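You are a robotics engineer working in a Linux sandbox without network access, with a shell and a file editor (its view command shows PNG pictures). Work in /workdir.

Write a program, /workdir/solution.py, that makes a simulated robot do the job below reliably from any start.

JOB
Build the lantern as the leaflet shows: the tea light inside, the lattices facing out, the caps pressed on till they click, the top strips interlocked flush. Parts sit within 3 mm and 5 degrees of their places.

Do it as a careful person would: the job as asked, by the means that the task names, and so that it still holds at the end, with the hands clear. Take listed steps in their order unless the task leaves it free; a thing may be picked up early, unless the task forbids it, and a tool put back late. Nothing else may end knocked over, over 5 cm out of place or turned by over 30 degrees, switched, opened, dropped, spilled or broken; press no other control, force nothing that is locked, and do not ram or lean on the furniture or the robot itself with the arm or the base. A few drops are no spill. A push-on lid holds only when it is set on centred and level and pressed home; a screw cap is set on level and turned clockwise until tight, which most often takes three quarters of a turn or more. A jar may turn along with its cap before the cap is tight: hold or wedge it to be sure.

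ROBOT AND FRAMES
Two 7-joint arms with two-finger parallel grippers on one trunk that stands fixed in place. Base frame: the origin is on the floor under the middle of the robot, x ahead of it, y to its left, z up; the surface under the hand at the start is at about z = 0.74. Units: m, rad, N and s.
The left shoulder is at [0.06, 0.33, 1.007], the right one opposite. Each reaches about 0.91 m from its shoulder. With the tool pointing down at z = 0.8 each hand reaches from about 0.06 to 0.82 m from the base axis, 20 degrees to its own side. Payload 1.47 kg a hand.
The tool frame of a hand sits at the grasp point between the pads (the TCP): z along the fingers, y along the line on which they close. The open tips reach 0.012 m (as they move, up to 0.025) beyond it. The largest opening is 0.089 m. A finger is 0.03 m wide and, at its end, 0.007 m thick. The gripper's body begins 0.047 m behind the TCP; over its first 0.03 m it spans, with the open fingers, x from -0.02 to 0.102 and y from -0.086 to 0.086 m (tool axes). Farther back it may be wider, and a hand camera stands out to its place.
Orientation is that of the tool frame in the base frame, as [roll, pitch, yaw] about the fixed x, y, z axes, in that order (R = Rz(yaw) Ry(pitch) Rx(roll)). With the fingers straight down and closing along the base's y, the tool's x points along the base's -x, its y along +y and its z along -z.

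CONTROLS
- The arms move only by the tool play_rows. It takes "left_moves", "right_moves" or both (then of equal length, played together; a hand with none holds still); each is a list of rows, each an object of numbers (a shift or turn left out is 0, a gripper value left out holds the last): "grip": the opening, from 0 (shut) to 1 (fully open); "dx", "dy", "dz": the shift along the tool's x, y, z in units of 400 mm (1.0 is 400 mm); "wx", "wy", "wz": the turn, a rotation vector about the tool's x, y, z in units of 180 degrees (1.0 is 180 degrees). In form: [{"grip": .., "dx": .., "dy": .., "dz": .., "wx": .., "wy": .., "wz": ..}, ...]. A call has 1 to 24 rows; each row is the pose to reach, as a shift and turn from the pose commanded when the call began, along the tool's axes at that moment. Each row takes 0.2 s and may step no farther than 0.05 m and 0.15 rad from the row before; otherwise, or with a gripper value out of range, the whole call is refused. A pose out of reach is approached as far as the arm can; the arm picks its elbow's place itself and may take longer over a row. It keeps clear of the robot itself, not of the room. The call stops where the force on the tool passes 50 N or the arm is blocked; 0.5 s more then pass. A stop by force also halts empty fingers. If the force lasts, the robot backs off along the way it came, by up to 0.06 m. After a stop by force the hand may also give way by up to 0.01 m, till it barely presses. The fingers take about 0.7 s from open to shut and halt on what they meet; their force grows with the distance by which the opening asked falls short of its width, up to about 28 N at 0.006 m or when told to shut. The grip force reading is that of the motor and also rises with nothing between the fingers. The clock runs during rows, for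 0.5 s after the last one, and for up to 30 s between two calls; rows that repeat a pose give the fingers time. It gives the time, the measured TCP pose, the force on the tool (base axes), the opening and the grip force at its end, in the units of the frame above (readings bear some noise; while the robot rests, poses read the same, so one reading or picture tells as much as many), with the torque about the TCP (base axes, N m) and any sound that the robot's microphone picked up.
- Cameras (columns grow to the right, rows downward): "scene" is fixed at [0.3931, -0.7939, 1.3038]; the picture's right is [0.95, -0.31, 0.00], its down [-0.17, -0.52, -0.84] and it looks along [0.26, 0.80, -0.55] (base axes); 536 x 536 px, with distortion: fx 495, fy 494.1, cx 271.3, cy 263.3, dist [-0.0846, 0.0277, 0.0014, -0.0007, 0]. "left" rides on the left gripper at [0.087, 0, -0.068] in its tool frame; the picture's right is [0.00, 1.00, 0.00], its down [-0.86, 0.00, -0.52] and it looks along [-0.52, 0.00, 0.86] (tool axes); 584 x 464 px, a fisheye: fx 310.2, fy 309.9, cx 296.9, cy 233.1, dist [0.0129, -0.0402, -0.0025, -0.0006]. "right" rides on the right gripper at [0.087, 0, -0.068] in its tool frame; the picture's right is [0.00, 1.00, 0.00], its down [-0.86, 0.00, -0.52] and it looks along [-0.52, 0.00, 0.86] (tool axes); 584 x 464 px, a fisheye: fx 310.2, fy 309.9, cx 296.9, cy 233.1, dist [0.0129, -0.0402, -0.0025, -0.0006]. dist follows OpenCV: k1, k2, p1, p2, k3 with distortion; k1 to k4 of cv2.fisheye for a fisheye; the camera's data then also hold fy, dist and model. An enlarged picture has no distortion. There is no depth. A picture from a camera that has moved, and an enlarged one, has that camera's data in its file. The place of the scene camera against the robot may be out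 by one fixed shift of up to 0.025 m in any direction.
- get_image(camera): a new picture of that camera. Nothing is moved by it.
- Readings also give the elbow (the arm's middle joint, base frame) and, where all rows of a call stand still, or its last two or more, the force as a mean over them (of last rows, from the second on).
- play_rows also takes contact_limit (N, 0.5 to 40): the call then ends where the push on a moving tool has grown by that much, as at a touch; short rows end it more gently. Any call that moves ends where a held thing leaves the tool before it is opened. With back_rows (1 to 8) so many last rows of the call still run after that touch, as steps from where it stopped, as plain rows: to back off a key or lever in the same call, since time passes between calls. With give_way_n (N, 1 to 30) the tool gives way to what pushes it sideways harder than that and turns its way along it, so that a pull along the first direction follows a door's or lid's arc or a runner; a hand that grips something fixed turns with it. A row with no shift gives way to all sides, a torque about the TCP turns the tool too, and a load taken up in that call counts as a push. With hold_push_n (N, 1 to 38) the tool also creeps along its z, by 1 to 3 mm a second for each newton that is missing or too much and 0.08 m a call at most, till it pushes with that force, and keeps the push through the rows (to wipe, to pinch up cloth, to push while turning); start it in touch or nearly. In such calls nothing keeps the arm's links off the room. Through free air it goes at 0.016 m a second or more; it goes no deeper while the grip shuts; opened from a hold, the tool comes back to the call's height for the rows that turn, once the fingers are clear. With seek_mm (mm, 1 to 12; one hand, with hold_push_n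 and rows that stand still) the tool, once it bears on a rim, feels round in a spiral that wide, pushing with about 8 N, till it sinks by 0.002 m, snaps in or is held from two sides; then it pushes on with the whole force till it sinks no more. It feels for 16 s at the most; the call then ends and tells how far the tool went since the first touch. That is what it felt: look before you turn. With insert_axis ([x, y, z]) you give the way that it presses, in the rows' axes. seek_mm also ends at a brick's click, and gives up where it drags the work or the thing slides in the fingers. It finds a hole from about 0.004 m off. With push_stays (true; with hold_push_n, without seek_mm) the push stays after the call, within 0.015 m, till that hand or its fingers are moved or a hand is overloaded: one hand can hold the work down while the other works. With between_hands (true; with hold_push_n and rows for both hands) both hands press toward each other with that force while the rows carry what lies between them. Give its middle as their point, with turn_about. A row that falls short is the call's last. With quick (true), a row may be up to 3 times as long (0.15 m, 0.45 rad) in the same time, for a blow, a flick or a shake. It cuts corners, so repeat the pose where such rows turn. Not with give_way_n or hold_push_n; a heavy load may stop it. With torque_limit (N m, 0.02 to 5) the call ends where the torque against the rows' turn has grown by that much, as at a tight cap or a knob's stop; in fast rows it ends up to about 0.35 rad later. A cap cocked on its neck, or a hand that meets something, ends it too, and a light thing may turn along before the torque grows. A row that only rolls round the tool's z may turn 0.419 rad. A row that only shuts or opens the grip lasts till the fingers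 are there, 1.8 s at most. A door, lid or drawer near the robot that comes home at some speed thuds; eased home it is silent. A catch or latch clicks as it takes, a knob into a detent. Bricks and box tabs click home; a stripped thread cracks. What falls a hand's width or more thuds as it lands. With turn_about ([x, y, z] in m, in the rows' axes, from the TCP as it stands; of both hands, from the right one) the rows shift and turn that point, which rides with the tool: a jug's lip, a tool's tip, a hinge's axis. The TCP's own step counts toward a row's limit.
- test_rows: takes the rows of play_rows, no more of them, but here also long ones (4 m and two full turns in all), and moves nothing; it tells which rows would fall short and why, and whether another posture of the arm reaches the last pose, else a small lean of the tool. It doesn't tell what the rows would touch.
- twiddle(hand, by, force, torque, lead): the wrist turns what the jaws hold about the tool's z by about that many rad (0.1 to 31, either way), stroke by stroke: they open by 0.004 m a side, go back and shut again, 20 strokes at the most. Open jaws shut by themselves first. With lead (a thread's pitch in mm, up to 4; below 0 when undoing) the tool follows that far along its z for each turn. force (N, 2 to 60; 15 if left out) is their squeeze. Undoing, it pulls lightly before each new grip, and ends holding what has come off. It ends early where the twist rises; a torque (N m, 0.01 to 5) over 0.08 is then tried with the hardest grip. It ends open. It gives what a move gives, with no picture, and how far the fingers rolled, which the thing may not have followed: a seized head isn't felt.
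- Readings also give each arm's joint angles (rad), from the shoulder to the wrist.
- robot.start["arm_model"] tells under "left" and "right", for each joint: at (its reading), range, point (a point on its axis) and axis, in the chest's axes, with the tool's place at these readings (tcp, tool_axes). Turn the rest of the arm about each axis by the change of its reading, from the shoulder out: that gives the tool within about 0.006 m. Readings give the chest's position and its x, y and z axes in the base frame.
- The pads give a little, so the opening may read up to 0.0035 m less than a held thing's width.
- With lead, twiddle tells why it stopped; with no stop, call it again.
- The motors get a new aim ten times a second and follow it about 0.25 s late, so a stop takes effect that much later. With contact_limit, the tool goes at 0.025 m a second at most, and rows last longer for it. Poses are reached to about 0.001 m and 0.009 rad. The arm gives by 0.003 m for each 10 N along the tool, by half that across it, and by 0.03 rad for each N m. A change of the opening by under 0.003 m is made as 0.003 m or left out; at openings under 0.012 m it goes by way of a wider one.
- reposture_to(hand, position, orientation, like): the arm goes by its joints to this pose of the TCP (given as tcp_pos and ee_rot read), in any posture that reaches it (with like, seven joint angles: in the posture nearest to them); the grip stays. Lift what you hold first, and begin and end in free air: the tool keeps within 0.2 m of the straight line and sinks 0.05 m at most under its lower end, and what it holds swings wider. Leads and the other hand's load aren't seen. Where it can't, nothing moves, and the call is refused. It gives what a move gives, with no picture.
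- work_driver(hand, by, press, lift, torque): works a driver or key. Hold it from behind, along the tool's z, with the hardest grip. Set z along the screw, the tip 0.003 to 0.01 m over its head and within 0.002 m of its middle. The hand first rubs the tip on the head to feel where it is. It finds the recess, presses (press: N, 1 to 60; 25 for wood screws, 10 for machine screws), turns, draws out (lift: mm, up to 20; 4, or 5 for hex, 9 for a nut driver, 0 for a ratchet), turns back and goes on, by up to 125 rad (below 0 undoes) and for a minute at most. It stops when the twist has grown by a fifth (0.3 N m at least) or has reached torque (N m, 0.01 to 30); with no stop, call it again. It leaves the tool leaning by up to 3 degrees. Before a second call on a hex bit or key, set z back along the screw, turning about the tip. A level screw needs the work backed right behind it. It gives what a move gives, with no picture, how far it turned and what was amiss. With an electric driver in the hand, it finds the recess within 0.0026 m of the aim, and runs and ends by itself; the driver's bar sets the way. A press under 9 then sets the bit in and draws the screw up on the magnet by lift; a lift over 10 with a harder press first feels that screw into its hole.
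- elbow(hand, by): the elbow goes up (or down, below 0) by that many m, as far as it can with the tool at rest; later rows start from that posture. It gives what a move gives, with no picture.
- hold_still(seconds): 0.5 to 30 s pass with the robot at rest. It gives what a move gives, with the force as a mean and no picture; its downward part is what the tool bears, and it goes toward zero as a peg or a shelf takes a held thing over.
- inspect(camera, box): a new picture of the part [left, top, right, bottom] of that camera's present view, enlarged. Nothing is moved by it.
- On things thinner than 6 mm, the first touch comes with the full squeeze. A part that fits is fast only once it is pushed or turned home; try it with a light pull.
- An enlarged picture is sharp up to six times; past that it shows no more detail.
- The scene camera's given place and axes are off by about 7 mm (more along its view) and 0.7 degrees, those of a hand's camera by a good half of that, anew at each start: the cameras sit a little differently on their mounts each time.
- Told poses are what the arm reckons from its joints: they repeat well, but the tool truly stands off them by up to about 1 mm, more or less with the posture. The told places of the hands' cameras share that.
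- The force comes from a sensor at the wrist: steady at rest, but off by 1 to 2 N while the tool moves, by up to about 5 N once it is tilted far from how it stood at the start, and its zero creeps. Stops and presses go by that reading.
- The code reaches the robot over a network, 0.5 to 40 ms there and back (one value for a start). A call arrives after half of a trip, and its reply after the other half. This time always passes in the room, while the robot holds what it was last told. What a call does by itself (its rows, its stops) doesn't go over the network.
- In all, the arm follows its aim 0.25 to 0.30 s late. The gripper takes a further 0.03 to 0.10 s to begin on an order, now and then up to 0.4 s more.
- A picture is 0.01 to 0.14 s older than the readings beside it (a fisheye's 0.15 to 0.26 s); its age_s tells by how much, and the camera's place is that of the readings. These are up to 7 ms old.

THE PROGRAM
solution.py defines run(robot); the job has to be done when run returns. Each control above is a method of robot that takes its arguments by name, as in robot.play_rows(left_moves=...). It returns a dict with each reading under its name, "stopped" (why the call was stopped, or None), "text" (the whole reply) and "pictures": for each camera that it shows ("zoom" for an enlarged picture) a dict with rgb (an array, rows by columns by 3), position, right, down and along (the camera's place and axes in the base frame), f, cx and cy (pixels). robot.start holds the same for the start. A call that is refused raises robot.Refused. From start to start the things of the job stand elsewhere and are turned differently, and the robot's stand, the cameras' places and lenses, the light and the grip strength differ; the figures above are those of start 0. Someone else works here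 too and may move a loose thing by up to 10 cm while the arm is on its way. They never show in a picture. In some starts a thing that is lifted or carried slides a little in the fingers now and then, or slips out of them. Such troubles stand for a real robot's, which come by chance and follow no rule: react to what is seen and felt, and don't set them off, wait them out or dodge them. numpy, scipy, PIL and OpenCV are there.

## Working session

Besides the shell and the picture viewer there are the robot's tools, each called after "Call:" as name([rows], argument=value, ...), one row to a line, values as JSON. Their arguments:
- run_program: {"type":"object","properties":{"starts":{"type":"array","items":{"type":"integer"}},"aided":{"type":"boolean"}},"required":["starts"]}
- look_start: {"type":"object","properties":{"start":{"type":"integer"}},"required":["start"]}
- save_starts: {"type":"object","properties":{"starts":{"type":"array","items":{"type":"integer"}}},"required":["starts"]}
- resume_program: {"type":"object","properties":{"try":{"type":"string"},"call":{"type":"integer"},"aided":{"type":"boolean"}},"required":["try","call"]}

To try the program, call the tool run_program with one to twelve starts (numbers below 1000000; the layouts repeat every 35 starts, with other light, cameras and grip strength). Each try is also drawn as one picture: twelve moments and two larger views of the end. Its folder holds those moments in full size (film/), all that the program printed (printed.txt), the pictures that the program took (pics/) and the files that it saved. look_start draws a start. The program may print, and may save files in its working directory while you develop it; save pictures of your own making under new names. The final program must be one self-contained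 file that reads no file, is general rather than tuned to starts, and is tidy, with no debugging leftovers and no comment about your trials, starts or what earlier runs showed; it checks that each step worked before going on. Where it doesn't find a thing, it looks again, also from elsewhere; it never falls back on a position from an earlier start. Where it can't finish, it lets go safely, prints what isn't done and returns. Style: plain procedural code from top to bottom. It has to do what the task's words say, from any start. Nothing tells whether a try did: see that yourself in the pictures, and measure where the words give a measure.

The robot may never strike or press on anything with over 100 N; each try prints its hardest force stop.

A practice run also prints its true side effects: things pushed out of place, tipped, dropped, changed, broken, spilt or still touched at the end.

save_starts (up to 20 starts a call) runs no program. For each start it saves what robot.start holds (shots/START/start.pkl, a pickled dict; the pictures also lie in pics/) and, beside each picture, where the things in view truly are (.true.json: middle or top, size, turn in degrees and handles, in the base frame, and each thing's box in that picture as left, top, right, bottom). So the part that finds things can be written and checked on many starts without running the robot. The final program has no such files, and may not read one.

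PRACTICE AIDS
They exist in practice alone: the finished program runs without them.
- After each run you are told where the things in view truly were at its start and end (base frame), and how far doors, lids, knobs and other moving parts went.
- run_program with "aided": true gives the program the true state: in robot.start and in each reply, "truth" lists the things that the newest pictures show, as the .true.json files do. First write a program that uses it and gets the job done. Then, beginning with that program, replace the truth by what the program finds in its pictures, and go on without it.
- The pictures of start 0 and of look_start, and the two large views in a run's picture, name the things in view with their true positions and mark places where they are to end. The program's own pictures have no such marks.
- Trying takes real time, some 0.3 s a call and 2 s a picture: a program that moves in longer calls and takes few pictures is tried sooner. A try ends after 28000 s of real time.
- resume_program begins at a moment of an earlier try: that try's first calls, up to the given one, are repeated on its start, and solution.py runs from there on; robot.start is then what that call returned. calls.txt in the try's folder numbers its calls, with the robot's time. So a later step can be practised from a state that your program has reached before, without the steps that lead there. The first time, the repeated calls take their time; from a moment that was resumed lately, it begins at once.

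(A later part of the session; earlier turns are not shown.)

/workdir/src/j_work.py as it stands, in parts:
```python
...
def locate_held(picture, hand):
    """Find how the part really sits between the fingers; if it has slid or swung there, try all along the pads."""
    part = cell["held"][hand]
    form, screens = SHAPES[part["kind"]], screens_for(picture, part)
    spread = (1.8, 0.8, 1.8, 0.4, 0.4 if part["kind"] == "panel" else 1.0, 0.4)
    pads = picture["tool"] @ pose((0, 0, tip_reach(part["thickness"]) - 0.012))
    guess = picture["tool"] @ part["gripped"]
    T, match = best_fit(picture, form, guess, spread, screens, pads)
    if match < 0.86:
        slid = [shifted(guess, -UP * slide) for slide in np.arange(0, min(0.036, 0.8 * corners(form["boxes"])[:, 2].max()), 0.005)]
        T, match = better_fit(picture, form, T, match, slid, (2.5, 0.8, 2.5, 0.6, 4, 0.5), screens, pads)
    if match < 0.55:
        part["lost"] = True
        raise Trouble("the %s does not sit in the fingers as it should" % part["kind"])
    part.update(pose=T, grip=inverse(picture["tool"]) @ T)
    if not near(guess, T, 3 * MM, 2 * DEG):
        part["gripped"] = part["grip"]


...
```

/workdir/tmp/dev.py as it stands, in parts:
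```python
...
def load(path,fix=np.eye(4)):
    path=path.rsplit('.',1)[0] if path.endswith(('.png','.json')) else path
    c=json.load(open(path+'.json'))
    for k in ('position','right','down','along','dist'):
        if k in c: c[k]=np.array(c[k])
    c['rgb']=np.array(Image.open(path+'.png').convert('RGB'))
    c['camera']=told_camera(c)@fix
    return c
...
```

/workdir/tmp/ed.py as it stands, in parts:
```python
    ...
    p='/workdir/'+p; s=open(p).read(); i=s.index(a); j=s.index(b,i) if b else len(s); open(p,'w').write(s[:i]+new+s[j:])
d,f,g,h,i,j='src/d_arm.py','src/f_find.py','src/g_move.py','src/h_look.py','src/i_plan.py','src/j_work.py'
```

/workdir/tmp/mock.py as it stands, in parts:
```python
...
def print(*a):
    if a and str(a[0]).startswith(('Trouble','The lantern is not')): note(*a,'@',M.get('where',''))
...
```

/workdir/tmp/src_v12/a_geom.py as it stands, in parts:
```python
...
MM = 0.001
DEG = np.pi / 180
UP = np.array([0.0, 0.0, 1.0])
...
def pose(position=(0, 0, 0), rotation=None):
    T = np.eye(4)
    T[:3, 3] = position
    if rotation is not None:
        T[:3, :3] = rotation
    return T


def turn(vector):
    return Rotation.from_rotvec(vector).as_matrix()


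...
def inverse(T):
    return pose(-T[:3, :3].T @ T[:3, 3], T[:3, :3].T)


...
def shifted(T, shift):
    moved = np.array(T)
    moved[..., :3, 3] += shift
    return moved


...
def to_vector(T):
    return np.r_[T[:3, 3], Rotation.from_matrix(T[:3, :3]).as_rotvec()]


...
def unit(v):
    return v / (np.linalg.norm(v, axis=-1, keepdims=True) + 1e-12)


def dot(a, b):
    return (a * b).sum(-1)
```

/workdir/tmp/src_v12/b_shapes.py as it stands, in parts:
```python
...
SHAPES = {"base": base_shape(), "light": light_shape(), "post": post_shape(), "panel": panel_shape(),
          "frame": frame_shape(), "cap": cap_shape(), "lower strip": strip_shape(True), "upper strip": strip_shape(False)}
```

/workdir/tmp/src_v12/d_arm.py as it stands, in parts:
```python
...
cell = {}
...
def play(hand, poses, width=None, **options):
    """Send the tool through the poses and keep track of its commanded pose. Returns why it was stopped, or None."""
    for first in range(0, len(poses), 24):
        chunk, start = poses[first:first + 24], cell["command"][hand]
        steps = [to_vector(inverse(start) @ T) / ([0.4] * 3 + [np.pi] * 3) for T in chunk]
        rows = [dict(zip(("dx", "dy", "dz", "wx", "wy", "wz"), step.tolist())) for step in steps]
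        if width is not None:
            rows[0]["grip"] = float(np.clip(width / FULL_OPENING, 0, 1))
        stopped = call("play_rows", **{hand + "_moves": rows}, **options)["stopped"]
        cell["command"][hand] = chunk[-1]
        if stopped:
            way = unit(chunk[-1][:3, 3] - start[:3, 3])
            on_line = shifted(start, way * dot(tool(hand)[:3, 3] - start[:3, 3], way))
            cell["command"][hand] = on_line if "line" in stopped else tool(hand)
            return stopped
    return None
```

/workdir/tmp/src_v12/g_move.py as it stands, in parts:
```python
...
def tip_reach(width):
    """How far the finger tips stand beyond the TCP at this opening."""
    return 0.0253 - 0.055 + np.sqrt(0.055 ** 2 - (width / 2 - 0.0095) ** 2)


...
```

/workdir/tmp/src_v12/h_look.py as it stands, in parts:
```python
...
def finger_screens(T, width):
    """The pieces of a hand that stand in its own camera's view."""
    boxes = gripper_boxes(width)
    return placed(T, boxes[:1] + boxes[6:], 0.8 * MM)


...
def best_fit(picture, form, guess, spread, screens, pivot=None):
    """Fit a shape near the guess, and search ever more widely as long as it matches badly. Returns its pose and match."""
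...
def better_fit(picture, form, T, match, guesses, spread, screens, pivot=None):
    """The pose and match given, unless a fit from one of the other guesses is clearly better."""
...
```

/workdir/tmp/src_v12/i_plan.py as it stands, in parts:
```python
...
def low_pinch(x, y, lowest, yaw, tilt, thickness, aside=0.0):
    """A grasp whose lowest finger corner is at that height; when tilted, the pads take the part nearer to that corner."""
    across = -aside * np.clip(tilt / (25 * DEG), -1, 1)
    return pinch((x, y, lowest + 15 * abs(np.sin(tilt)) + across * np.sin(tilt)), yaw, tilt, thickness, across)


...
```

```bash
cd /workdir && sed -n '/^def best_fit/,$p' src/h_look.py | head -32; grep -n "mount" src/d_arm.py; cat > tmp/t71.py <<'E'
exec(open('tmp/dev.py').read())
cell.update(pickle.load(open(sorted(glob.glob('runs/061_start875022/snap_*.pkl'))[3],'rb')))
def trace(*a): pass
D='runs/065_start945001/pics/'
def pic(n):
    p=load(D+n+'_zoom'); return p
# tool orientation: cap upright, tool tilted 30 deg
out=[]
form=SHAPES['cap']
for n in ('450','453','365','368','403'):
    p=pic(n)
    right=p['right']
    if n in('450','453','365'): R=np.eye(3)
    # tool axes from picture 365's geometry
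    tilt=30*DEG
    if n=='450':
        y=right*(1,1,0); y=unit(y); ahead=np.cross(UP,y)
        z=-UP*np.cos(tilt)+ahead*np.sin(tilt)
        if dot(z,p['down'])>0: z=-UP*np.cos(tilt)-ahead*np.sin(tilt)
        Rt=np.c_[np.cross(y,z),y,z]; Tt=pose(p['position']-Rt@np.array([0.087,0,-0.068]),Rt)
    print(n,p['position'],p['along'],p['right'],p['cx'],p['cy'],p['f'],p['rgb'].shape)
print(Tt)
E
python tmp/t71.py
```

```text
def best_fit(picture, form, guess, spread, screens, pivot=None):
    """Fit a shape near the guess, and search ever more widely as long as it matches badly. Returns its pose and match."""
    T, match = fit_shape(picture, form, guess, spread, screens, pivot, search=False)
    for scale, good in ((1, 0.97), (2.5, 0.8)):
        if match < good:
            other, other_match = fit_shape(picture, form, guess, scale * np.array(spread), screens, pivot)
            if other_match > match + 0.02 * scale:
                T, match = other, other_match
    trace(picture, form, screens, guess, T, match, pivot)
    return T, match


def better_fit(picture, form, T, match, guesses, spread, screens, pivot=None):
    """The pose and match given, unless a fit from one of the other guesses is clearly better."""
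    for guess in guesses:
        other, other_match = fit_shape(picture, form, guess, spread, screens, pivot)
        if other_match > match + 0.04:
            T, match = other, other_match
    trace(picture, form, screens, guesses[0], T, match, pivot)
    return T, match


def trace(*a):
    pass


def showing(part, pictures):
    """The pictures that have the part in view, the nearest first."""
    middle = corners(solid(part)).mean(0)
    return sorted((picture for picture in pictures if inside(picture, project(picture, middle), 40)),
                  key=lambda picture: np.linalg.norm(picture["camera"][:3, 3] - middle))

450 [0.7  0.2  1.06] [-0.01 -0.01 -1.  ] [ 0.68 -0.74 -0.  ] 278.4 100.4 1000.9 (584, 584, 3)
453 [0.7  0.2  1.05] [-0.01 -0.01 -1.  ] [ 0.68 -0.74 -0.  ] 266.4 87.2 947.2 (584, 584, 3)
365 [0.7  0.2  1.06] [-0.02 -0.01 -1.  ] [ 0.68 -0.74 -0.  ] 269.3 100.0 979.1 (584, 584, 3)
368 [0.69 0.19 1.06] [ 0.09  0.08 -0.99] [ 0.68 -0.74  0.  ] 261.6 73.1 985.1 (584, 584, 3)
403 [0.69 0.19 1.06] [ 0.09  0.08 -0.99] [ 0.68 -0.74  0.  ] 254.3 66.1 982.1 (584, 584, 3)
[[ 0.64  0.68  0.37  0.67]
 [ 0.59 -0.74  0.34  0.17]
 [ 0.5  -0.   -0.87  0.96]
 [ 0.    0.    0.    1.  ]]
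```

```bash
cd /workdir && cat > tmp/t72.py <<'E'
import glob,re,numpy as np
n={}
for f in sorted(glob.glob('runs/0[2-6]*_start*/trace.txt')):
    L=open(f).read().split('\n'); kind=None; big=[]; downs=[]
    def flush(end):
        if kind:
            n[kind]=n.get(kind,0)+1
            if big and max(big)>3.2 and kind!='panel': print(f.split('/')[1],kind,'swings',np.round(big,1).tolist()[:5],'downs',downs[:6],len(downs),end[:50])
    for l in L:
        m=re.match(r'^(light|post|panel|frame|cap|lower strip|upper strip) (left|right) \d',l)
        if m: kind=m.group(1); big=[]; downs=[]
        elif kind and l.startswith('  align'):
            v=np.array(re.findall(r'-?\d+\.?\d*(?:e-?\d+)?',l),float)
            if len(v)==6: big.append(np.linalg.norm(v[3:5])/17.45)
        elif kind and l.startswith('  down'): downs.append(float(l.split()[2]))
        elif kind and (l.startswith('  seat') or 'Trouble' in l): flush(l); kind=None
print(n)
E
python tmp/t72.py
```

```text
020_start88 cap swings [4.4, 0.2] downs [1.8] 1   seat 0.97 [ 0.45  0.11  3.56 -0.12 -0.18 -0.  ]
023_start111 post swings [3.8, 3.4, 0.3, 0.2, 0.2] downs [9.6, 9.3, 8.7, 8.3, -2.2] 5   seat 0.93 [ 0.08  0.61 -1.91 -0.13  0.    0.01]
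032_start156 cap swings [0.2, 4.2, 0.2] downs [6.6, 0.6] 2   seat 0.91 [ 0.6  -0.4   3.3   0.13 -0.17 -0.  ]
{'cap': 372, 'lower strip': 209, 'upper strip': 198, 'post': 366, 'light': 97, 'panel': 317, 'frame': 85}
```

```bash
cd /workdir && cat >> tmp/t71.py <<'E'
p450=pic('450'); mount=inverse(Tt)@p450['camera']
g=low_pinch(0,0,3,0,30*DEG,20,9)
T0=Tt@inverse(g['pose']); print(T0)
T0,m=best_fit(p450,form,T0,(2.5,1.5,2.5,0.2,0.2,0.01),finger_screens(Tt,0.02)); print(m,T0[:3,3]*1000,T0[:3,2])
grip=inverse(Tt)@T0
import inspect
def Rz(n):
    p=pic(n); a=p450['along']; b=p['along']; R=turn(np.cross(a,b))@Tt[:3,:3]
    return p,pose(p['position']-R@np.array([0.087,0,-0.068]),R)
for n in ('450','453','459','365','368','372','403'):
    p,T=Rz(n); guess=T@grip; scr=finger_screens(T,0.02); pads=T@pose((0,0,tip_reach(0.02)-0.012))
    for dx in (0,0.7,-0.7):
      gs=shifted(guess,T[:3,0]*dx*MM)
      A,m=best_fit(p,form,gs,(1.8,0.8,1.8,0.4,1.0,0.4),scr,pads)
      slid=[shifted(gs,-UP*s) for s in np.arange(0,0.0152,0.005)]
      res=[better_fit(p,form,A,m,slid,(2.5,0.8,2.5,0.6,sw,0.5),scr,pads) for sw in (4,1.5)]
      print(n,dx,*['%.2f %s'%(mm,to_vector(inverse(guess)@B)[[0,2,4]]/[MM,MM,DEG]) for B,mm in [(A,m)]+res],sep=' | ')
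E
python tmp/t71.py | tail -27
```

```text
 [ 0.    0.    0.    1.  ]]
[[-0.74  0.68 -0.    0.68]
 [-0.68 -0.74  0.    0.17]
 [ 0.    0.    1.    0.93]
 [ 0.    0.    0.    1.  ]]
0.8349486591975854 [683.73 176.59 927.25] [ 0. -0.  1.]
450 | 0 | 0.88 [-0.03  0.06  0.14] | 0.94 [ 2.76 -7.51 -0.99] | 0.94 [ 2.61 -6.75 -1.43]
450 | 0.7 | 0.88 [-0.04  0.17  0.  ] | 0.94 [ 2.71 -7.19 -1.31] | 0.94 [ 2.59 -6.6  -1.58]
450 | -0.7 | 0.88 [-0.01 -0.07  0.27] | 0.94 [ 2.35 -4.67 -3.82] | 0.94 [ 2.63 -6.89 -1.3 ]
453 | 0 | 1.00 [ 2.57 -5.77 -2.85] | 1.00 [ 2.57 -5.77 -2.85] | 1.00 [ 2.57 -5.77 -2.85]
453 | 0.7 | 1.00 [ 2.55 -5.65 -2.96] | 1.00 [ 2.55 -5.65 -2.96] | 1.00 [ 2.55 -5.65 -2.96]
453 | -0.7 | 1.00 [ 2.59 -5.91 -2.71] | 1.00 [ 2.59 -5.91 -2.71] | 1.00 [ 2.59 -5.91 -2.71]
459 | 0 | 0.87 [-0.01  0.13  0.18] | 0.92 [ 1.97 -1.86 -6.34] | 0.87 [-0.01  0.13  0.18]
459 | 0.7 | 0.83 [-0.03  0.27  0.05] | 0.92 [ 1.92 -1.56 -6.62] | 0.91 [ 3.09 -8.59 -0.64]
459 | -0.7 | 0.87 [ 0.01 -0.01  0.31] | 0.92 [ 2.01 -2.14 -6.1 ] | 0.93 [ 2.85 -7.43 -1.27]
365 | 0 | 0.88 [ 1.04 -5.79 -2.64] | 0.92 [ 0.59 -2.53 -5.74] | 0.88 [ 1.04 -5.79 -2.64]
365 | 0.7 | 0.88 [ 1.01 -5.63 -2.79] | 0.92 [ 0.55 -2.24 -6.01] | 0.88 [ 1.01 -5.63 -2.79]
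365 | -0.7 | 0.88 [ 1.06 -5.92 -2.5 ] | 0.92 [ 0.64 -2.86 -5.44] | 0.88 [ 1.06 -5.92 -2.5 ]
368 | 0 | 0.83 [ 1.04 -5.83 -2.86] | 0.92 [ 0.67 -3.08 -5.52] | 0.88 [ 0.98 -5.75 -2.56]
368 | 0.7 | 0.85 [-1.19 -0.69  0.05] | 0.92 [ 0.62 -2.72 -5.82] | 0.90 [ 1.43 -8.68 -0.12]
368 | -0.7 | 0.80 [-1.28 -0.64  0.33] | 0.92 [ 0.71 -3.37 -5.26] | 0.88 [ 0.99 -5.91 -2.38]
372 | 0 | 0.88 [ 0.85 -5.05 -3.36] | 0.93 [ 0.5  -2.5  -5.75] | 0.88 [ 0.85 -5.05 -3.36]
372 | 0.7 | 0.88 [ 0.83 -4.9  -3.49] | 0.93 [ 0.46 -2.21 -6.01] | 0.88 [ 0.83 -4.9  -3.49]
372 | -0.7 | 0.88 [ 0.86 -5.11 -3.33] | 0.93 [ 0.54 -2.81 -5.48] | 0.88 [ 0.86 -5.11 -3.33]
403 | 0 | 0.88 [ 1.01 -5.76 -2.88] | 0.92 [ 0.57 -2.64 -5.71] | 0.88 [ 1.01 -5.76 -2.88]
403 | 0.7 | 0.88 [ 0.99 -5.55 -3.08] | 0.92 [ 0.53 -2.36 -5.97] | 0.88 [ 0.99 -5.55 -3.08]
403 | -0.7 | 0.87 [ 1.05 -5.98 -2.66] | 0.92 [ 0.61 -2.95 -5.43] | 0.87 [ 1.05 -5.98 -2.66]
```

```bash
cd /workdir && python - <<'E'
p='src/j_work.py'; s=open(p).read()
old='''        T, match = better_fit(picture, form, T, match, slid, (2.5, 0.8, 2.5, 0.6, 4, 0.5), screens, pads)
'''
new='''        swing = 1.5 if part["kind"] == "cap" else 4  # Seen from above, a cap shows little of its tilt.
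        T, match = better_fit(picture, form, T, match, slid, (2.5, 0.8, 2.5, 0.6, swing, 0.5), screens, pads)
'''
assert old in s; s=s.replace(old,new); open(p,'w').write(s)
E
python tmp/final.py; cp solution.py tmp/final_066.py; cp -r src tmp/src_v13; diff tmp/final_064.py solution.py; python -c "import ast;ast.parse(open('solution.py').read())"
```

```text
2529 lines; longest 169
1376c1376,1377
<         T, match = better_fit(picture, form, T, match, slid, (2.5, 0.8, 2.5, 0.6, 4, 0.5), screens, pads)
---
>         swing = 1.5 if part["kind"] == "cap" else 4  # Seen from above, a cap shows little of its tilt.
>         T, match = better_fit(picture, form, T, match, slid, (2.5, 0.8, 2.5, 0.6, swing, 0.5), screens, pads)
```

Call:
run_program(starts=[945001,980001,980018,980023,980024,980025,980026,980028,980031,980032,980034,980003])

```text
start 945001: the program ran to its end; ended at 684 s after 422 calls; force stops 0; side effects: none; picture: runs/066_start945001/film.png
truly, at the start (base frame, m): lantern base middle [0.699, 0.162, 0.751], turned 37.0 degrees; battery tea light middle [0.476, 0.234, 0.76], turned -155.0 degrees; grooved post middle [0.52, 0.03, 0.826], turned 180.0 degrees; lattice panel middle [0.53, 0.38, 0.806], turned -90.0 degrees; notched strip middle [0.869, -0.062, 0.748], turned -37.0 degrees; grooved post middle [0.585, 0.03, 0.826], turned 90.0 degrees; lattice panel middle [0.59, 0.38, 0.806], turned -90.0 degrees; notched strip middle [0.519, -0.196, 0.748], turned 42.0 degrees; grooved post middle [0.65, 0.03, 0.826], turned 90.0 degrees; lattice panel middle [0.65, 0.38, 0.806], turned -90.0 degrees; notched strip middle [0.639, -0.073, 0.748], turned -76.0 degrees; grooved post middle [0.715, 0.03, 0.826], turned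 180.0 degrees; lattice panel middle [0.71, 0.38, 0.806], turned -90.0 degrees; notched strip middle [0.595, -0.088, 0.748], turned -95.0 degrees; lantern top frame middle [0.589, 0.589, 0.747], turned -76.0 degrees; cherry cap middle [0.521, -0.055, 0.749], turned -156.0 degrees
truly, at the end (base frame, m): lantern base middle [0.601, 0.182, 0.751], turned 43.0 degrees; battery tea light middle [0.601, 0.182, 0.776], turned -172.0 degrees; grooved post middle [0.603, 0.259, 0.83], turned -137.0 degrees; lattice panel middle [0.639, 0.142, 0.824], turned 43.0 degrees; notched strip middle [0.615, 0.166, 0.901], turned 43.0 degrees; grooved post middle [0.523, 0.184, 0.83], turned -47.0 degrees; lattice panel middle [0.641, 0.219, 0.824], turned 133.0 degrees; notched strip middle [0.587, 0.197, 0.901], turned 43.0 degrees; grooved post middle [0.599, 0.104, 0.83], turned 43.0 degrees; lattice panel middle [0.563, 0.222, 0.824], turned -137.0 degrees; notched strip middle [0.585, 0.167, 0.901], turned -47.0 degrees; grooved post middle [0.679, 0.179, 0.83], turned 133.0 degrees; lattice panel middle [0.561, 0.143, 0.824], turned -47.0 degrees; notched strip middle [0.616, 0.196, 0.901], turned -46.0 degrees; lantern top frame middle [0.601, 0.181, 0.894], turned -137.0 degrees; cherry cap middle [0.679, 0.179, 0.911], turned -143.0 degrees
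The lantern is built.

start 980001: the program ran to its end; ended at 859 s after 492 calls; force stops 0; side effects: none; picture: runs/066_start980001/film.png
truly, at the start (base frame, m): lantern base middle [0.699, 0.162, 0.751], turned 37.0 degrees; battery tea light middle [0.476, 0.234, 0.76], turned -155.0 degrees; grooved post middle [0.52, 0.03, 0.826], turned -180.0 degrees; lattice panel middle [0.53, 0.38, 0.806], turned -90.0 degrees; notched strip middle [0.869, -0.062, 0.748], turned -37.0 degrees; grooved post middle [0.585, 0.03, 0.826], turned 90.0 degrees; lattice panel middle [0.59, 0.38, 0.806], turned -90.0 degrees; notched strip middle [0.519, -0.196, 0.748], turned 42.0 degrees; grooved post middle [0.65, 0.03, 0.826], turned 90.0 degrees; lattice panel middle [0.65, 0.38, 0.806], turned -90.0 degrees; notched strip middle [0.639, -0.072, 0.748], turned -76.0 degrees; grooved post middle [0.715, 0.03, 0.826], turned -180.0 degrees; lattice panel middle [0.71, 0.38, 0.806], turned -90.0 degrees; notched strip middle [0.595, -0.088, 0.748], turned -95.0 degrees; lantern top frame middle [0.589, 0.589, 0.747], turned -76.0 degrees; cherry cap middle [0.521, -0.055, 0.749], turned -156.0 degrees
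truly, at the end (base frame, m): lantern base middle [0.531, 0.186, 0.751], turned 48.0 degrees; battery tea light middle [0.531, 0.186, 0.776], turned 100.0 degrees; grooved post middle [0.527, 0.263, 0.83], turned -132.0 degrees; lattice panel middle [0.49, 0.222, 0.824], turned -132.0 degrees; notched strip middle [0.515, 0.199, 0.901], turned 48.0 degrees; grooved post middle [0.454, 0.181, 0.83], turned -42.0 degrees; lattice panel middle [0.572, 0.149, 0.824], turned 48.0 degrees; notched strip middle [0.547, 0.171, 0.901], turned 48.0 degrees; grooved post middle [0.536, 0.108, 0.83], turned 48.0 degrees; lattice panel middle [0.495, 0.144, 0.824], turned -42.0 degrees; notched strip middle [0.545, 0.2, 0.901], turned -42.0 degrees; grooved post middle [0.609, 0.19, 0.83], turned 138.0 degrees; lattice panel middle [0.568, 0.226, 0.824], turned 138.0 degrees; notched strip middle [0.517, 0.17, 0.901], turned -42.0 degrees; lantern top frame middle [0.531, 0.185, 0.894], turned -132.0 degrees; cherry cap middle [0.609, 0.19, 0.911], turned -166.0 degrees
Trouble: the light is not where it was
The lantern is built.

start 980018: the program ran to its end; ended at 787 s after 459 calls; force stops 0; side effects: none; picture: runs/066_start980018/film.png
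truly, at the start (base frame, m): lantern base middle [0.72, 0.215, 0.751], turned 97.0 degrees; battery tea light middle [0.449, -0.186, 0.76], turned 134.0 degrees; grooved post middle [0.52, 0.03, 0.826], turned 180.0 degrees; lattice panel middle [0.53, 0.38, 0.806], turned -90.0 degrees; notched strip middle [0.506, 0.196, 0.748], turned 78.0 degrees; grooved post middle [0.585, 0.03, 0.826], turned 90.0 degrees; lattice panel middle [0.59, 0.38, 0.806], turned -90.0 degrees; notched strip middle [0.465, -0.079, 0.748], turned 25.0 degrees; grooved post middle [0.65, 0.03, 0.826], turned 90.0 degrees; lattice panel middle [0.65, 0.38, 0.806], turned -90.0 degrees; notched strip middle [0.569, -0.142, 0.748], turned -87.0 degrees; grooved post middle [0.715, 0.03, 0.826], turned 180.0 degrees; lattice panel middle [0.71, 0.38, 0.806], turned -90.0 degrees; notched strip middle [0.666, -0.118, 0.748], turned -108.0 degrees; lantern top frame middle [0.539, 0.561, 0.747], turned -104.0 degrees; cherry cap middle [0.59, -0.283, 0.749], turned -106.0 degrees
truly, at the end (base frame, m): lantern base middle [0.511, 0.154, 0.751], turned 84.0 degrees; battery tea light middle [0.511, 0.155, 0.776], turned 98.0 degrees; grooved post middle [0.462, 0.215, 0.83], turned -96.0 degrees; lattice panel middle [0.566, 0.149, 0.824], turned 84.0 degrees; notched strip middle [0.509, 0.133, 0.901], turned -6.0 degrees; grooved post middle [0.572, 0.204, 0.83], turned 174.0 degrees; lattice panel middle [0.517, 0.209, 0.824], turned 174.0 degrees; notched strip middle [0.514, 0.175, 0.901], turned -6.0 degrees; grooved post middle [0.451, 0.105, 0.83], turned -6.0 degrees; lattice panel middle [0.456, 0.16, 0.824], turned -96.0 degrees; notched strip middle [0.533, 0.152, 0.901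], turned -96.0 degrees; grooved post middle [0.56, 0.094, 0.83], turned 84.0 degrees; lattice panel middle [0.506, 0.1, 0.824], turned -6.0 degrees; notched strip middle [0.491, 0.157, 0.901], turned -96.0 degrees; lantern top frame middle [0.512, 0.154, 0.894], turned 174.0 degrees; cherry cap middle [0.451, 0.106, 0.912], turned -143.0 degrees
The lantern is built.

start 980023: the program ran to its end; ended at 798 s after 378 calls; force stops 0; side effects: none; picture: runs/066_start980023/film.png
truly, at the start (base frame, m): lantern base middle [0.759, 0.208, 0.751], turned 103.0 degrees; battery tea light middle [0.483, 0.218, 0.76], turned 150.0 degrees; grooved post middle [0.57, 0.08, 0.826], turned -180.0 degrees; lattice panel middle [0.58, 0.43, 0.806], turned -90.0 degrees; notched strip middle [0.6, -0.22, 0.748], turned -171.0 degrees; grooved post middle [0.635, 0.08, 0.826], turned 90.0 degrees; lattice panel middle [0.64, 0.43, 0.806], turned -90.0 degrees; notched strip middle [0.561, 0.292, 0.748], turned 151.0 degrees; grooved post middle [0.7, 0.08, 0.826], turned 90.0 degrees; lattice panel middle [0.7, 0.43, 0.806], turned -90.0 degrees; notched strip middle [0.662, -0.044, 0.748], turned -61.0 degrees; grooved post middle [0.765, 0.08, 0.826], turned -180.0 degrees; lattice panel middle [0.76, 0.43, 0.806], turned -90.0 degrees; notched strip middle [0.736, -0.064, 0.748], turned -99.0 degrees; lantern top frame middle [0.726, 0.606, 0.747], turned 5.0 degrees; cherry cap middle [0.573, 0.213, 0.749], turned -176.0 degrees
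truly, at the end (base frame, m): lantern base middle [0.623, 0.255, 0.751], turned 113.0 degrees; battery tea light middle [0.623, 0.254, 0.776], turned 142.0 degrees; grooved post middle [0.551, 0.284, 0.83], turned -67.0 degrees; lattice panel middle [0.644, 0.204, 0.824], turned 23.0 degrees; notched strip middle [0.6, -0.22, 0.748], turned -171.0 degrees; grooved post middle [0.652, 0.327, 0.83], turned -157.0 degrees; lattice panel middle [0.674, 0.276, 0.824], turned 113.0 degrees; notched strip middle [0.54, -0.048, 0.748], turned -135.0 degrees; grooved post middle [0.593, 0.183, 0.83], turned 23.0 degrees; lattice panel middle [0.572, 0.233, 0.824], turned -67.0 degrees; notched strip middle [0.662, -0.044, 0.748], turned -61.0 degrees; grooved post middle [0.695, 0.225, 0.83], turned 112.0 degrees; lattice panel middle [0.601, 0.305, 0.824], turned -157.0 degrees; notched strip middle [0.736, -0.064, 0.748], turned -99.0 degrees; lantern top frame middle [0.623, 0.255, 0.894], turned -67.0 degrees; cherry cap middle [0.551, 0.284, 0.912], turned 96.0 degrees
Trouble: the cap is not in the fingers
Trouble: the fingers get no hold of the cap
Trouble: the fingers get no hold of the cap
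Trouble: the fingers get no hold of the cap
Trouble: the fingers get no hold of the cap
Trouble: the fingers get no hold of the cap
The lantern is not finished: gave up on fit next
Not fitted: cap, lower strip, upper strip
Caps not pressed home: 4

start 980024: the program ran to its end; ended at 680 s after 408 calls; force stops 0; side effects: none; picture: runs/066_start980024/film.png
truly, at the start (base frame, m): 
truly, at the end (base frame, m): lantern base middle [0.452, 0.207, 0.751], turned 90.0 degrees; battery tea light middle [0.452, 0.207, 0.776], turned -76.0 degrees; grooved post middle [0.397, 0.262, 0.83], turned -89.0 degrees; lattice panel middle [0.397, 0.206, 0.824], turned -90.0 degrees; notched strip middle [0.474, 0.206, 0.901], turned -90.0 degrees; grooved post middle [0.397, 0.152, 0.83], turned -1.0 degrees; lattice panel middle [0.453, 0.152, 0.824], turned 0.0 degrees; notched strip middle [0.432, 0.206, 0.901], turned -90.0 degrees; grooved post middle [0.507, 0.263, 0.83], turned -180.0 degrees; lattice panel middle [0.507, 0.207, 0.824], turned 90.0 degrees; notched strip middle [0.452, 0.227, 0.901], turned 0.0 degrees; grooved post middle [0.508, 0.152, 0.83], turned 90.0 degrees; lattice panel middle [0.452, 0.262, 0.824], turned -179.0 degrees; notched strip middle [0.453, 0.186, 0.901], turned 0.0 degrees; lantern top frame middle [0.453, 0.207, 0.894], turned -90.0 degrees; cherry cap middle [0.397, 0.262, 0.911], turned 135.0 degrees
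The lantern is built.

start 980025: the program ran to its end; ended at 794 s after 453 calls; force stops 0; side effects: none; picture: runs/066_start980025/film.png
truly, at the start (base frame, m): 
truly, at the end (base frame, m): lantern base middle [0.561, 0.076, 0.751], turned -178.0 degrees; battery tea light middle [0.561, 0.077, 0.776], turned -20.0 degrees; grooved post middle [0.615, 0.133, 0.83], turned -178.0 degrees; lattice panel middle [0.616, 0.077, 0.824], turned 91.0 degrees; notched strip middle [0.54, 0.076, 0.901], turned -88.0 degrees; grooved post middle [0.508, 0.019, 0.83], turned 2.0 degrees; lattice panel middle [0.563, 0.021, 0.824], turned 2.0 degrees; notched strip middle [0.582, 0.077, 0.901], turned -88.0 degrees; grooved post middle [0.618, 0.023, 0.83], turned 92.0 degrees; lattice panel middle [0.506, 0.074, 0.824], turned -88.0 degrees; notched strip middle [0.56, 0.097, 0.901], turned -178.0 degrees; grooved post middle [0.504, 0.129, 0.83], turned -88.0 degrees; lattice panel middle [0.56, 0.131, 0.824], turned -178.0 degrees; notched strip middle [0.562, 0.055, 0.901], turned -178.0 degrees; lantern top frame middle [0.561, 0.076, 0.894], turned -179.0 degrees; cherry cap middle [0.508, 0.019, 0.911], turned -16.0 degrees
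The lantern is built.

start 980026: the program ran to its end; ended at 841 s after 466 calls; force stops 0; side effects: none; picture: runs/066_start980026/film.png
truly, at the start (base frame, m): 
truly, at the end (base frame, m): lantern base middle [0.624, 0.25, 0.751], turned -82.0 degrees; battery tea light middle [0.624, 0.25, 0.776], turned -174.0 degrees; grooved post middle [0.562, 0.296, 0.83], turned -82.0 degrees; lattice panel middle [0.679, 0.258, 0.824], turned 98.0 degrees; notched strip middle [0.645, 0.253, 0.901], turned 98.0 degrees; grooved post middle [0.687, 0.204, 0.83], turned 98.0 degrees; lattice panel middle [0.633, 0.195, 0.824], turned 8.0 degrees; notched strip middle [0.604, 0.247, 0.901], turned -81.0 degrees; grooved post middle [0.578, 0.187, 0.83], turned 8.0 degrees; lattice panel middle [0.617, 0.304, 0.824], turned -172.0 degrees; notched strip middle [0.627, 0.23, 0.901], turned 8.0 degrees; grooved post middle [0.671, 0.312, 0.83], turned -172.0 degrees; lattice panel middle [0.569, 0.242, 0.824], turned -82.0 degrees; notched strip middle [0.621, 0.271, 0.901], turned 9.0 degrees; lantern top frame middle [0.624, 0.25, 0.894], turned -172.0 degrees; cherry cap middle [0.671, 0.312, 0.911], turned -77.0 degrees
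Trouble: the cap is not where it was
The lantern is built.

start 980028: the program ran to its end; ended at 738 s after 433 calls; force stops 0; side effects: none; picture: runs/066_start980028/film.png
truly, at the start (base frame, m): 
truly, at the end (base frame, m): lantern base middle [0.529, 0.078, 0.751], turned -115.0 degrees; battery tea light middle [0.529, 0.077, 0.776], turned 132.0 degrees; grooved post middle [0.502, 0.15, 0.83], turned -115.0 degrees; lattice panel middle [0.579, 0.054, 0.824], turned 65.0 degrees; notched strip middle [0.51, 0.086, 0.901], turned -115.0 degrees; grooved post middle [0.602, 0.104, 0.83], turned 155.0 degrees; lattice panel middle [0.553, 0.127, 0.824], turned 155.0 degrees; notched strip middle [0.548, 0.068, 0.901], turned 65.0 degrees; grooved post middle [0.555, 0.004, 0.83], turned 65.0 degrees; lattice panel middle [0.506, 0.027, 0.824], turned -25.0 degrees; notched strip middle [0.538, 0.096, 0.901], turned -25.0 degrees; grooved post middle [0.456, 0.051, 0.83], turned -25.0 degrees; lattice panel middle [0.479, 0.101, 0.824], turned -115.0 degrees; notched strip middle [0.52, 0.059, 0.901], turned 155.0 degrees; lantern top frame middle [0.529, 0.077, 0.894], turned 65.0 degrees; cherry cap middle [0.555, 0.004, 0.911], turned -118.0 degrees
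The lantern is built.

start 980031: the program ran to its end; ended at 759 s after 433 calls; force stops 0; side effects: none; picture: runs/066_start980031/film.png
truly, at the start (base frame, m): 
truly, at the end (base frame, m): lantern base middle [0.549, 0.068, 0.751], turned 99.0 degrees; battery tea light middle [0.549, 0.068, 0.776], turned 133.0 degrees; grooved post middle [0.595, 0.131, 0.83], turned -171.0 degrees; lattice panel middle [0.604, 0.076, 0.824], turned 99.0 degrees; notched strip middle [0.529, 0.065, 0.901], turned -81.0 degrees; grooved post middle [0.612, 0.022, 0.83], turned 99.0 degrees; lattice panel middle [0.558, 0.014, 0.824], turned 9.0 degrees; notched strip middle [0.57, 0.072, 0.901], turned -81.0 degrees; grooved post middle [0.503, 0.005, 0.83], turned 9.0 degrees; lattice panel middle [0.541, 0.123, 0.824], turned -171.0 degrees; notched strip middle [0.546, 0.089, 0.901], turned 9.0 degrees; grooved post middle [0.486, 0.114, 0.83], turned -81.0 degrees; lattice panel middle [0.495, 0.059, 0.824], turned -81.0 degrees; notched strip middle [0.553, 0.047, 0.901], turned -171.0 degrees; lantern top frame middle [0.549, 0.068, 0.894], turned 9.0 degrees; cherry cap middle [0.595, 0.131, 0.911], turned -104.0 degrees
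The lantern is built.

start 980032: the program ran to its end; ended at 881 s after 472 calls; force stops 0; side effects: none; picture: runs/066_start980032/film.png
truly, at the start (base frame, m): 
truly, at the end (base frame, m): lantern base middle [0.554, 0.069, 0.751], turned -180.0 degrees; battery tea light middle [0.554, 0.069, 0.776], turned -21.0 degrees; grooved post middle [0.609, 0.123, 0.83], turned 180.0 degrees; lattice panel middle [0.609, 0.068, 0.824], turned 90.0 degrees; notched strip middle [0.533, 0.068, 0.901], turned -90.0 degrees; grooved post middle [0.609, 0.014, 0.83], turned 90.0 degrees; lattice panel middle [0.555, 0.013, 0.824], turned 0.0 degrees; notched strip middle [0.575, 0.068, 0.901], turned -90.0 degrees; grooved post middle [0.499, 0.013, 0.83], turned 0.0 degrees; lattice panel middle [0.555, 0.124, 0.824], turned -180.0 degrees; notched strip middle [0.554, 0.047, 0.901], turned 180.0 degrees; grooved post middle [0.499, 0.123, 0.83], turned -90.0 degrees; lattice panel middle [0.499, 0.068, 0.824], turned -90.0 degrees; notched strip middle [0.554, 0.09, 0.901], turned 180.0 degrees; lantern top frame middle [0.554, 0.068, 0.894], turned 0.0 degrees; cherry cap middle [0.609, 0.014, 0.911], turned 105.0 degrees
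Trouble: the light is not where it was
The lantern is built.

start 980034: the program ran to its end; ended at 664 s after 269 calls; force stops 0; side effects: lamp light on the floor; picture: runs/066_start980034/film.png
truly, at the start (base frame, m): 
truly, at the end (base frame, m): 
Trouble: the light is not in the fingers
Trouble: no place to look from
Trouble: no place to look from
Trouble: no place to look from
Trouble: no place to look from
Trouble: no place to look from
Trouble: no place to look from
Trouble: no place to look from
Trouble: no place to look from
Trouble: the light is not to be found
Trouble: no place to look from
Trouble: no place to look from
Trouble: no place to look from
Trouble: no place to look from
Trouble: no place to look from
Trouble: no place to look from
Trouble: no place to look from
Trouble: no place to look from
Trouble: no place to look from
Trouble: no place to look from
Trouble: no place to look from
Trouble: no place to look from
Trouble: the light is not to be found
Trouble: no place to look from
Trouble: no place to look from
Trouble: no place to look from
Trouble: no place to look from
Trouble: no place to look from
Trouble: no place to look from
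Trouble: no place to look from
Trouble: no place to look from
Trouble: no place to look from
Trouble: no place to look from
Trouble: no place to look from
Trouble: no place to look from
Trouble: the light is not to be found
Trouble: no place to look from
Trouble: no place to look from
Trouble: no place to look from
Trouble: no place to look from
Trouble: no place to look from
Trouble: no place to look from
Trouble: no place to look from
Trouble: no place to look from
Trouble: the light is not to be found
The lantern is not finished: gave up on fit next
Not fitted: light, post, panel, frame, cap, lower strip, upper strip
Caps not pressed home: 4

start 980003: the program ran to its end; ended at 711 s after 405 calls; force stops 0; side effects: none; picture: runs/066_start980003/film.png
truly, at the start (base frame, m): 
truly, at the end (base frame, m): lantern base middle [0.549, 0.04, 0.751], turned 94.0 degrees; battery tea light middle [0.549, 0.04, 0.776], turned -134.0 degrees; grooved post middle [0.6, 0.098, 0.829], turned -177.0 degrees; lattice panel middle [0.604, 0.043, 0.824], turned 94.0 degrees; notched strip middle [0.571, 0.041, 0.901], turned 94.0 degrees; grooved post middle [0.498, -0.019, 0.83], turned 4.0 degrees; lattice panel middle [0.553, -0.015, 0.824], turned 4.0 degrees; notched strip middle [0.529, 0.038, 0.901], turned -86.0 degrees; grooved post middle [0.608, -0.012, 0.83], turned 94.0 degrees; lattice panel middle [0.545, 0.095, 0.824], turned -176.0 degrees; notched strip middle [0.548, 0.06, 0.901], turned 4.0 degrees; grooved post middle [0.491, 0.091, 0.83], turned -86.0 degrees; lattice panel middle [0.494, 0.036, 0.824], turned -86.0 degrees; notched strip middle [0.551, 0.018, 0.901], turned -176.0 degrees; lantern top frame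 middle [0.549, 0.039, 0.894], turned 94.0 degrees; cherry cap middle [0.6, 0.098, 0.911], turned -77.0 degrees
The lantern is built.
```

View /workdir/runs/066_start980023/film.png

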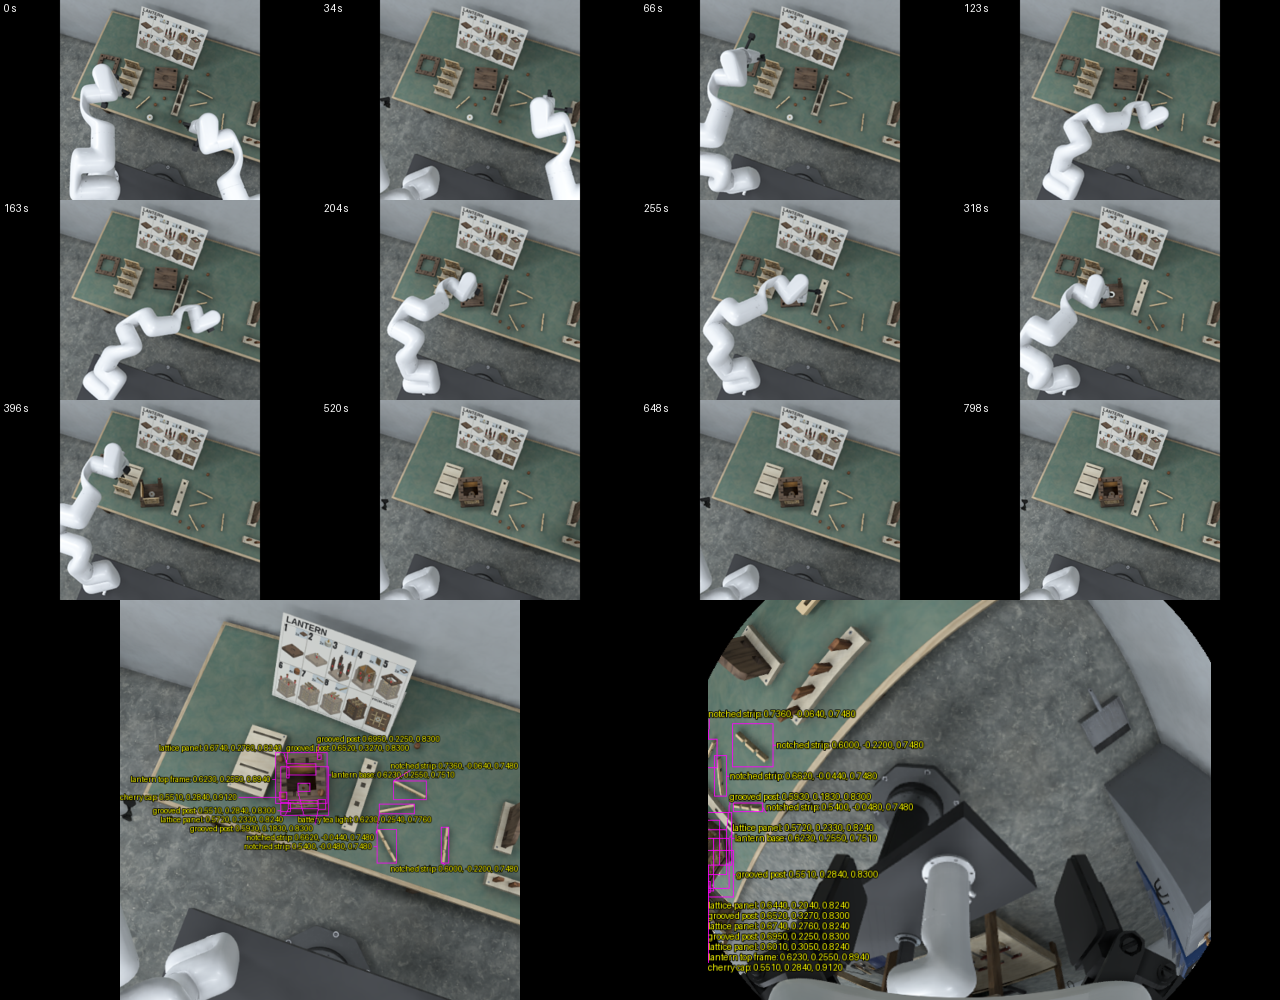

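View /workdir/runs/066_start980034/film.png

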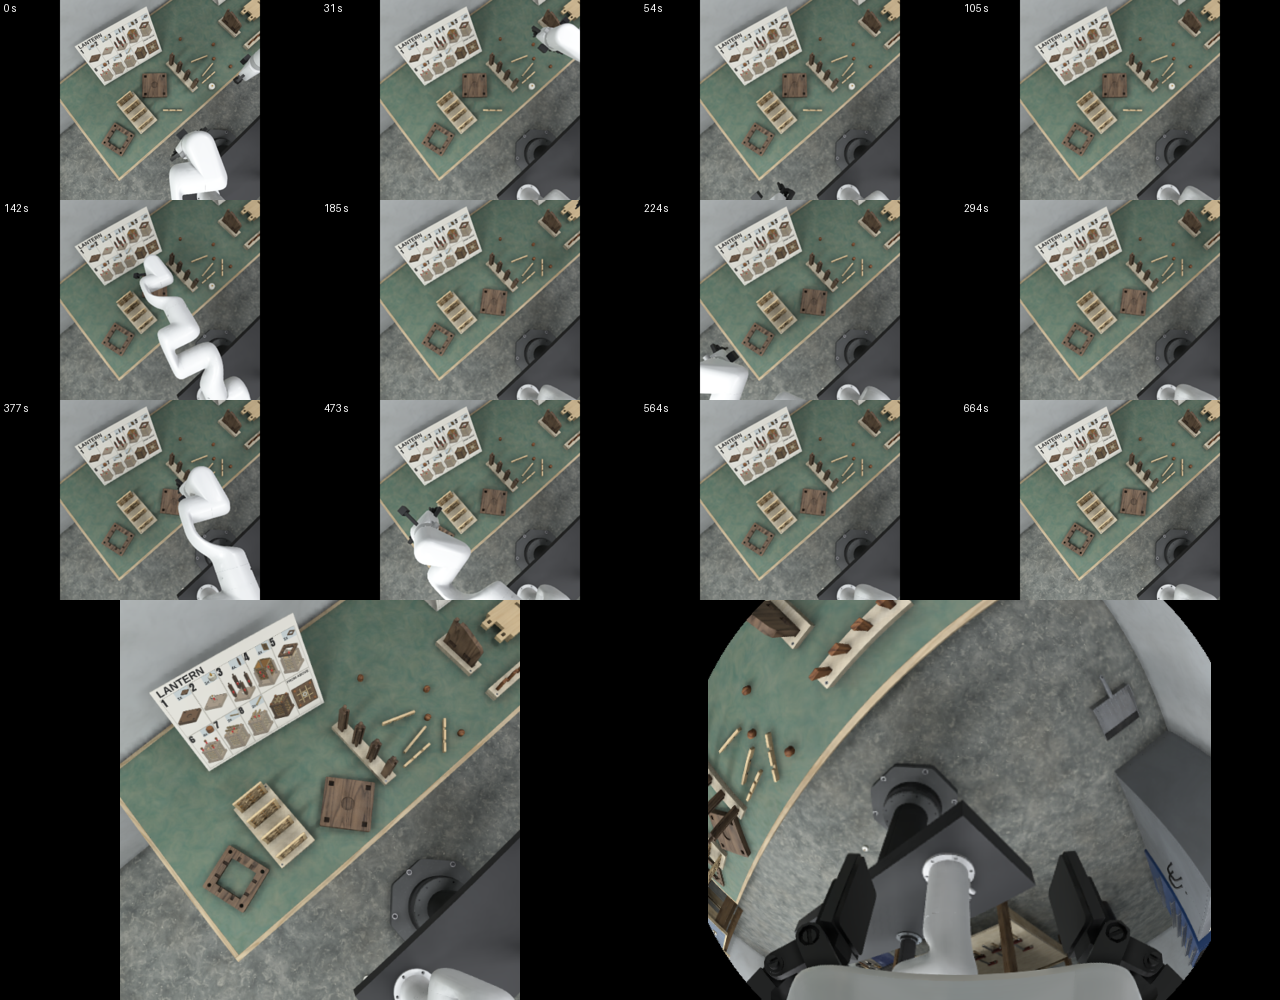

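```bash
cd /workdir; tail -75 runs/066_start980023/calls.txt | tr '\n' ';' | sed 's/play_rows/p/g'; echo; ls runs/066_start980023/pics/*.png | tail -32 | xargs -n1 basename | tr '\n' ' '; echo; head -110 runs/066_start980034/calls.txt | tail -75| tr '\n' ';' | sed 's/play_rows/p/g';  ls runs/066_start980034/pics/*.png | head -40 | tail -24| xargs -n1 basename | tr '\n' ' '
```

```text
304 568.2 s get_image;305 572.3 s p;306 572.3 s get_image;307 577.1 s p;308 577.1 s get_image;309 578.9 s p;310 578.9 s get_image;311 583.5 s p;312 583.6 s get_image;313 599.4 s p;314 604.5 s p;315 604.5 s inspect;316 605.9 s p;317 605.9 s inspect;318 609.6 s p;319 609.6 s inspect;320 612.2 s p;321 612.2 s inspect;322 647.6 s p;323 649.0 s p;324 650.9 s reposture_to;325 656.1 s p;326 656.1 s inspect;327 657.2 s p;328 659.0 s p;329 659.9 s p;330 660.9 s p;331 665.1 s p;332 665.2 s inspect;333 666.6 s p;334 666.6 s inspect;335 667.9 s p;336 670.5 s p;337 671.5 s p;338 672.5 s p;339 674.0 s p;340 674.1 s inspect;341 699.5 s p;342 699.6 s inspect;343 700.6 s p;344 702.6 s p;345 703.8 s p;346 705.0 s p;347 708.6 s p;348 708.6 s inspect;349 709.9 s p;350 710.6 s p;351 710.6 s inspect;352 711.9 s p;353 714.8 s p;354 715.7 s p;355 716.7 s p;356 718.3 s p;357 718.3 s inspect;358 742.4 s p;359 742.4 s inspect;360 743.6 s p;361 745.4 s p;362 746.3 s p;363 747.3 s p;364 751.9 s p;365 752.0 s inspect;366 753.4 s p;367 754.2 s p;368 754.2 s inspect;369 755.7 s p;370 755.7 s inspect;371 757.2 s p;372 759.9 s p;373 760.9 s p;374 761.9 s p;375 763.5 s p;376 763.5 s inspect;377 796.8 s p;378 798.3 s reposture_to;
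320_right.png 322_right.png 324_right.png 326_right.png 328_right.png 330_right.png 332_right.png 337_left.png 339_left.png 341_left.png 343_left.png 345_left.png 347_left.png 350_left.png 352_left.png 355_zoom.png 357_zoom.png 360_zoom.png 362_zoom.png 368_zoom.png 374_zoom.png 376_zoom.png 382_zoom.png 385_zoom.png 391_zoom.png 394_zoom.png 400_zoom.png 403_zoom.png 409_zoom.png 412_zoom.png 414_zoom.png 420_zoom.png 
36 83.0 s p;37 83.0 s get_image;38 105.3 s p;39 110.3 s p;40 110.3 s inspect;41 114.2 s p;42 114.2 s inspect;43 115.4 s p;44 117.4 s p;45 118.3 s p;46 119.5 s p;47 125.0 s p;48 126.6 s p;49 126.7 s inspect;50 128.0 s p;51 129.5 s p;52 130.5 s p;53 132.1 s p;54 135.7 s p;55 141.6 s p;56 141.6 s inspect;57 142.9 s p;58 144.8 s p;59 145.7 s p;60 151.1 s p;61 153.3 s p;62 154.1 s p;63 155.7 s p;64 155.7 s get_image;65 160.2 s p;66 160.2 s inspect;67 161.3 s p;68 163.1 s p;69 164.6 s p;70 165.6 s p;71 171.8 s p;72 173.5 s p;73 177.5 s p;74 180.7 s p;75 180.7 s get_image;76 185.4 s p;77 185.4 s get_image;78 190.0 s p;79 190.0 s get_image;80 194.0 s p;81 194.1 s get_image;82 198.1 s p;83 198.1 s get_image;84 202.9 s p;85 202.9 s get_image;86 204.7 s p;87 204.7 s get_image;88 209.4 s p;89 209.4 s get_image;90 214.1 s p;91 216.2 s reposture_to;92 219.4 s p;93 219.4 s get_image;94 224.0 s p;95 224.1 s get_image;96 228.7 s p;97 228.7 s get_image;98 232.7 s p;99 232.7 s get_image;100 236.7 s p;101 236.8 s get_image;102 241.6 s p;103 241.6 s get_image;104 243.4 s p;105 243.4 s get_image;106 248.0 s p;107 248.0 s get_image;108 261.7 s p;109 263.9 s p;110 263.9 s inspect;042_left.png 045_left.png 047_left.png 051_zoom.png 054_zoom.png 062_zoom.png 071_zoom.png 080_left.png 083_zoom.png 093_right.png 096_right.png 098_right.png 100_right.png 103_right.png 105_right.png 107_right.png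 110_right.png 114_left.png 117_left.png 119_left.png 121_left.png 124_left.png 126_left.png 128_left.png 
```

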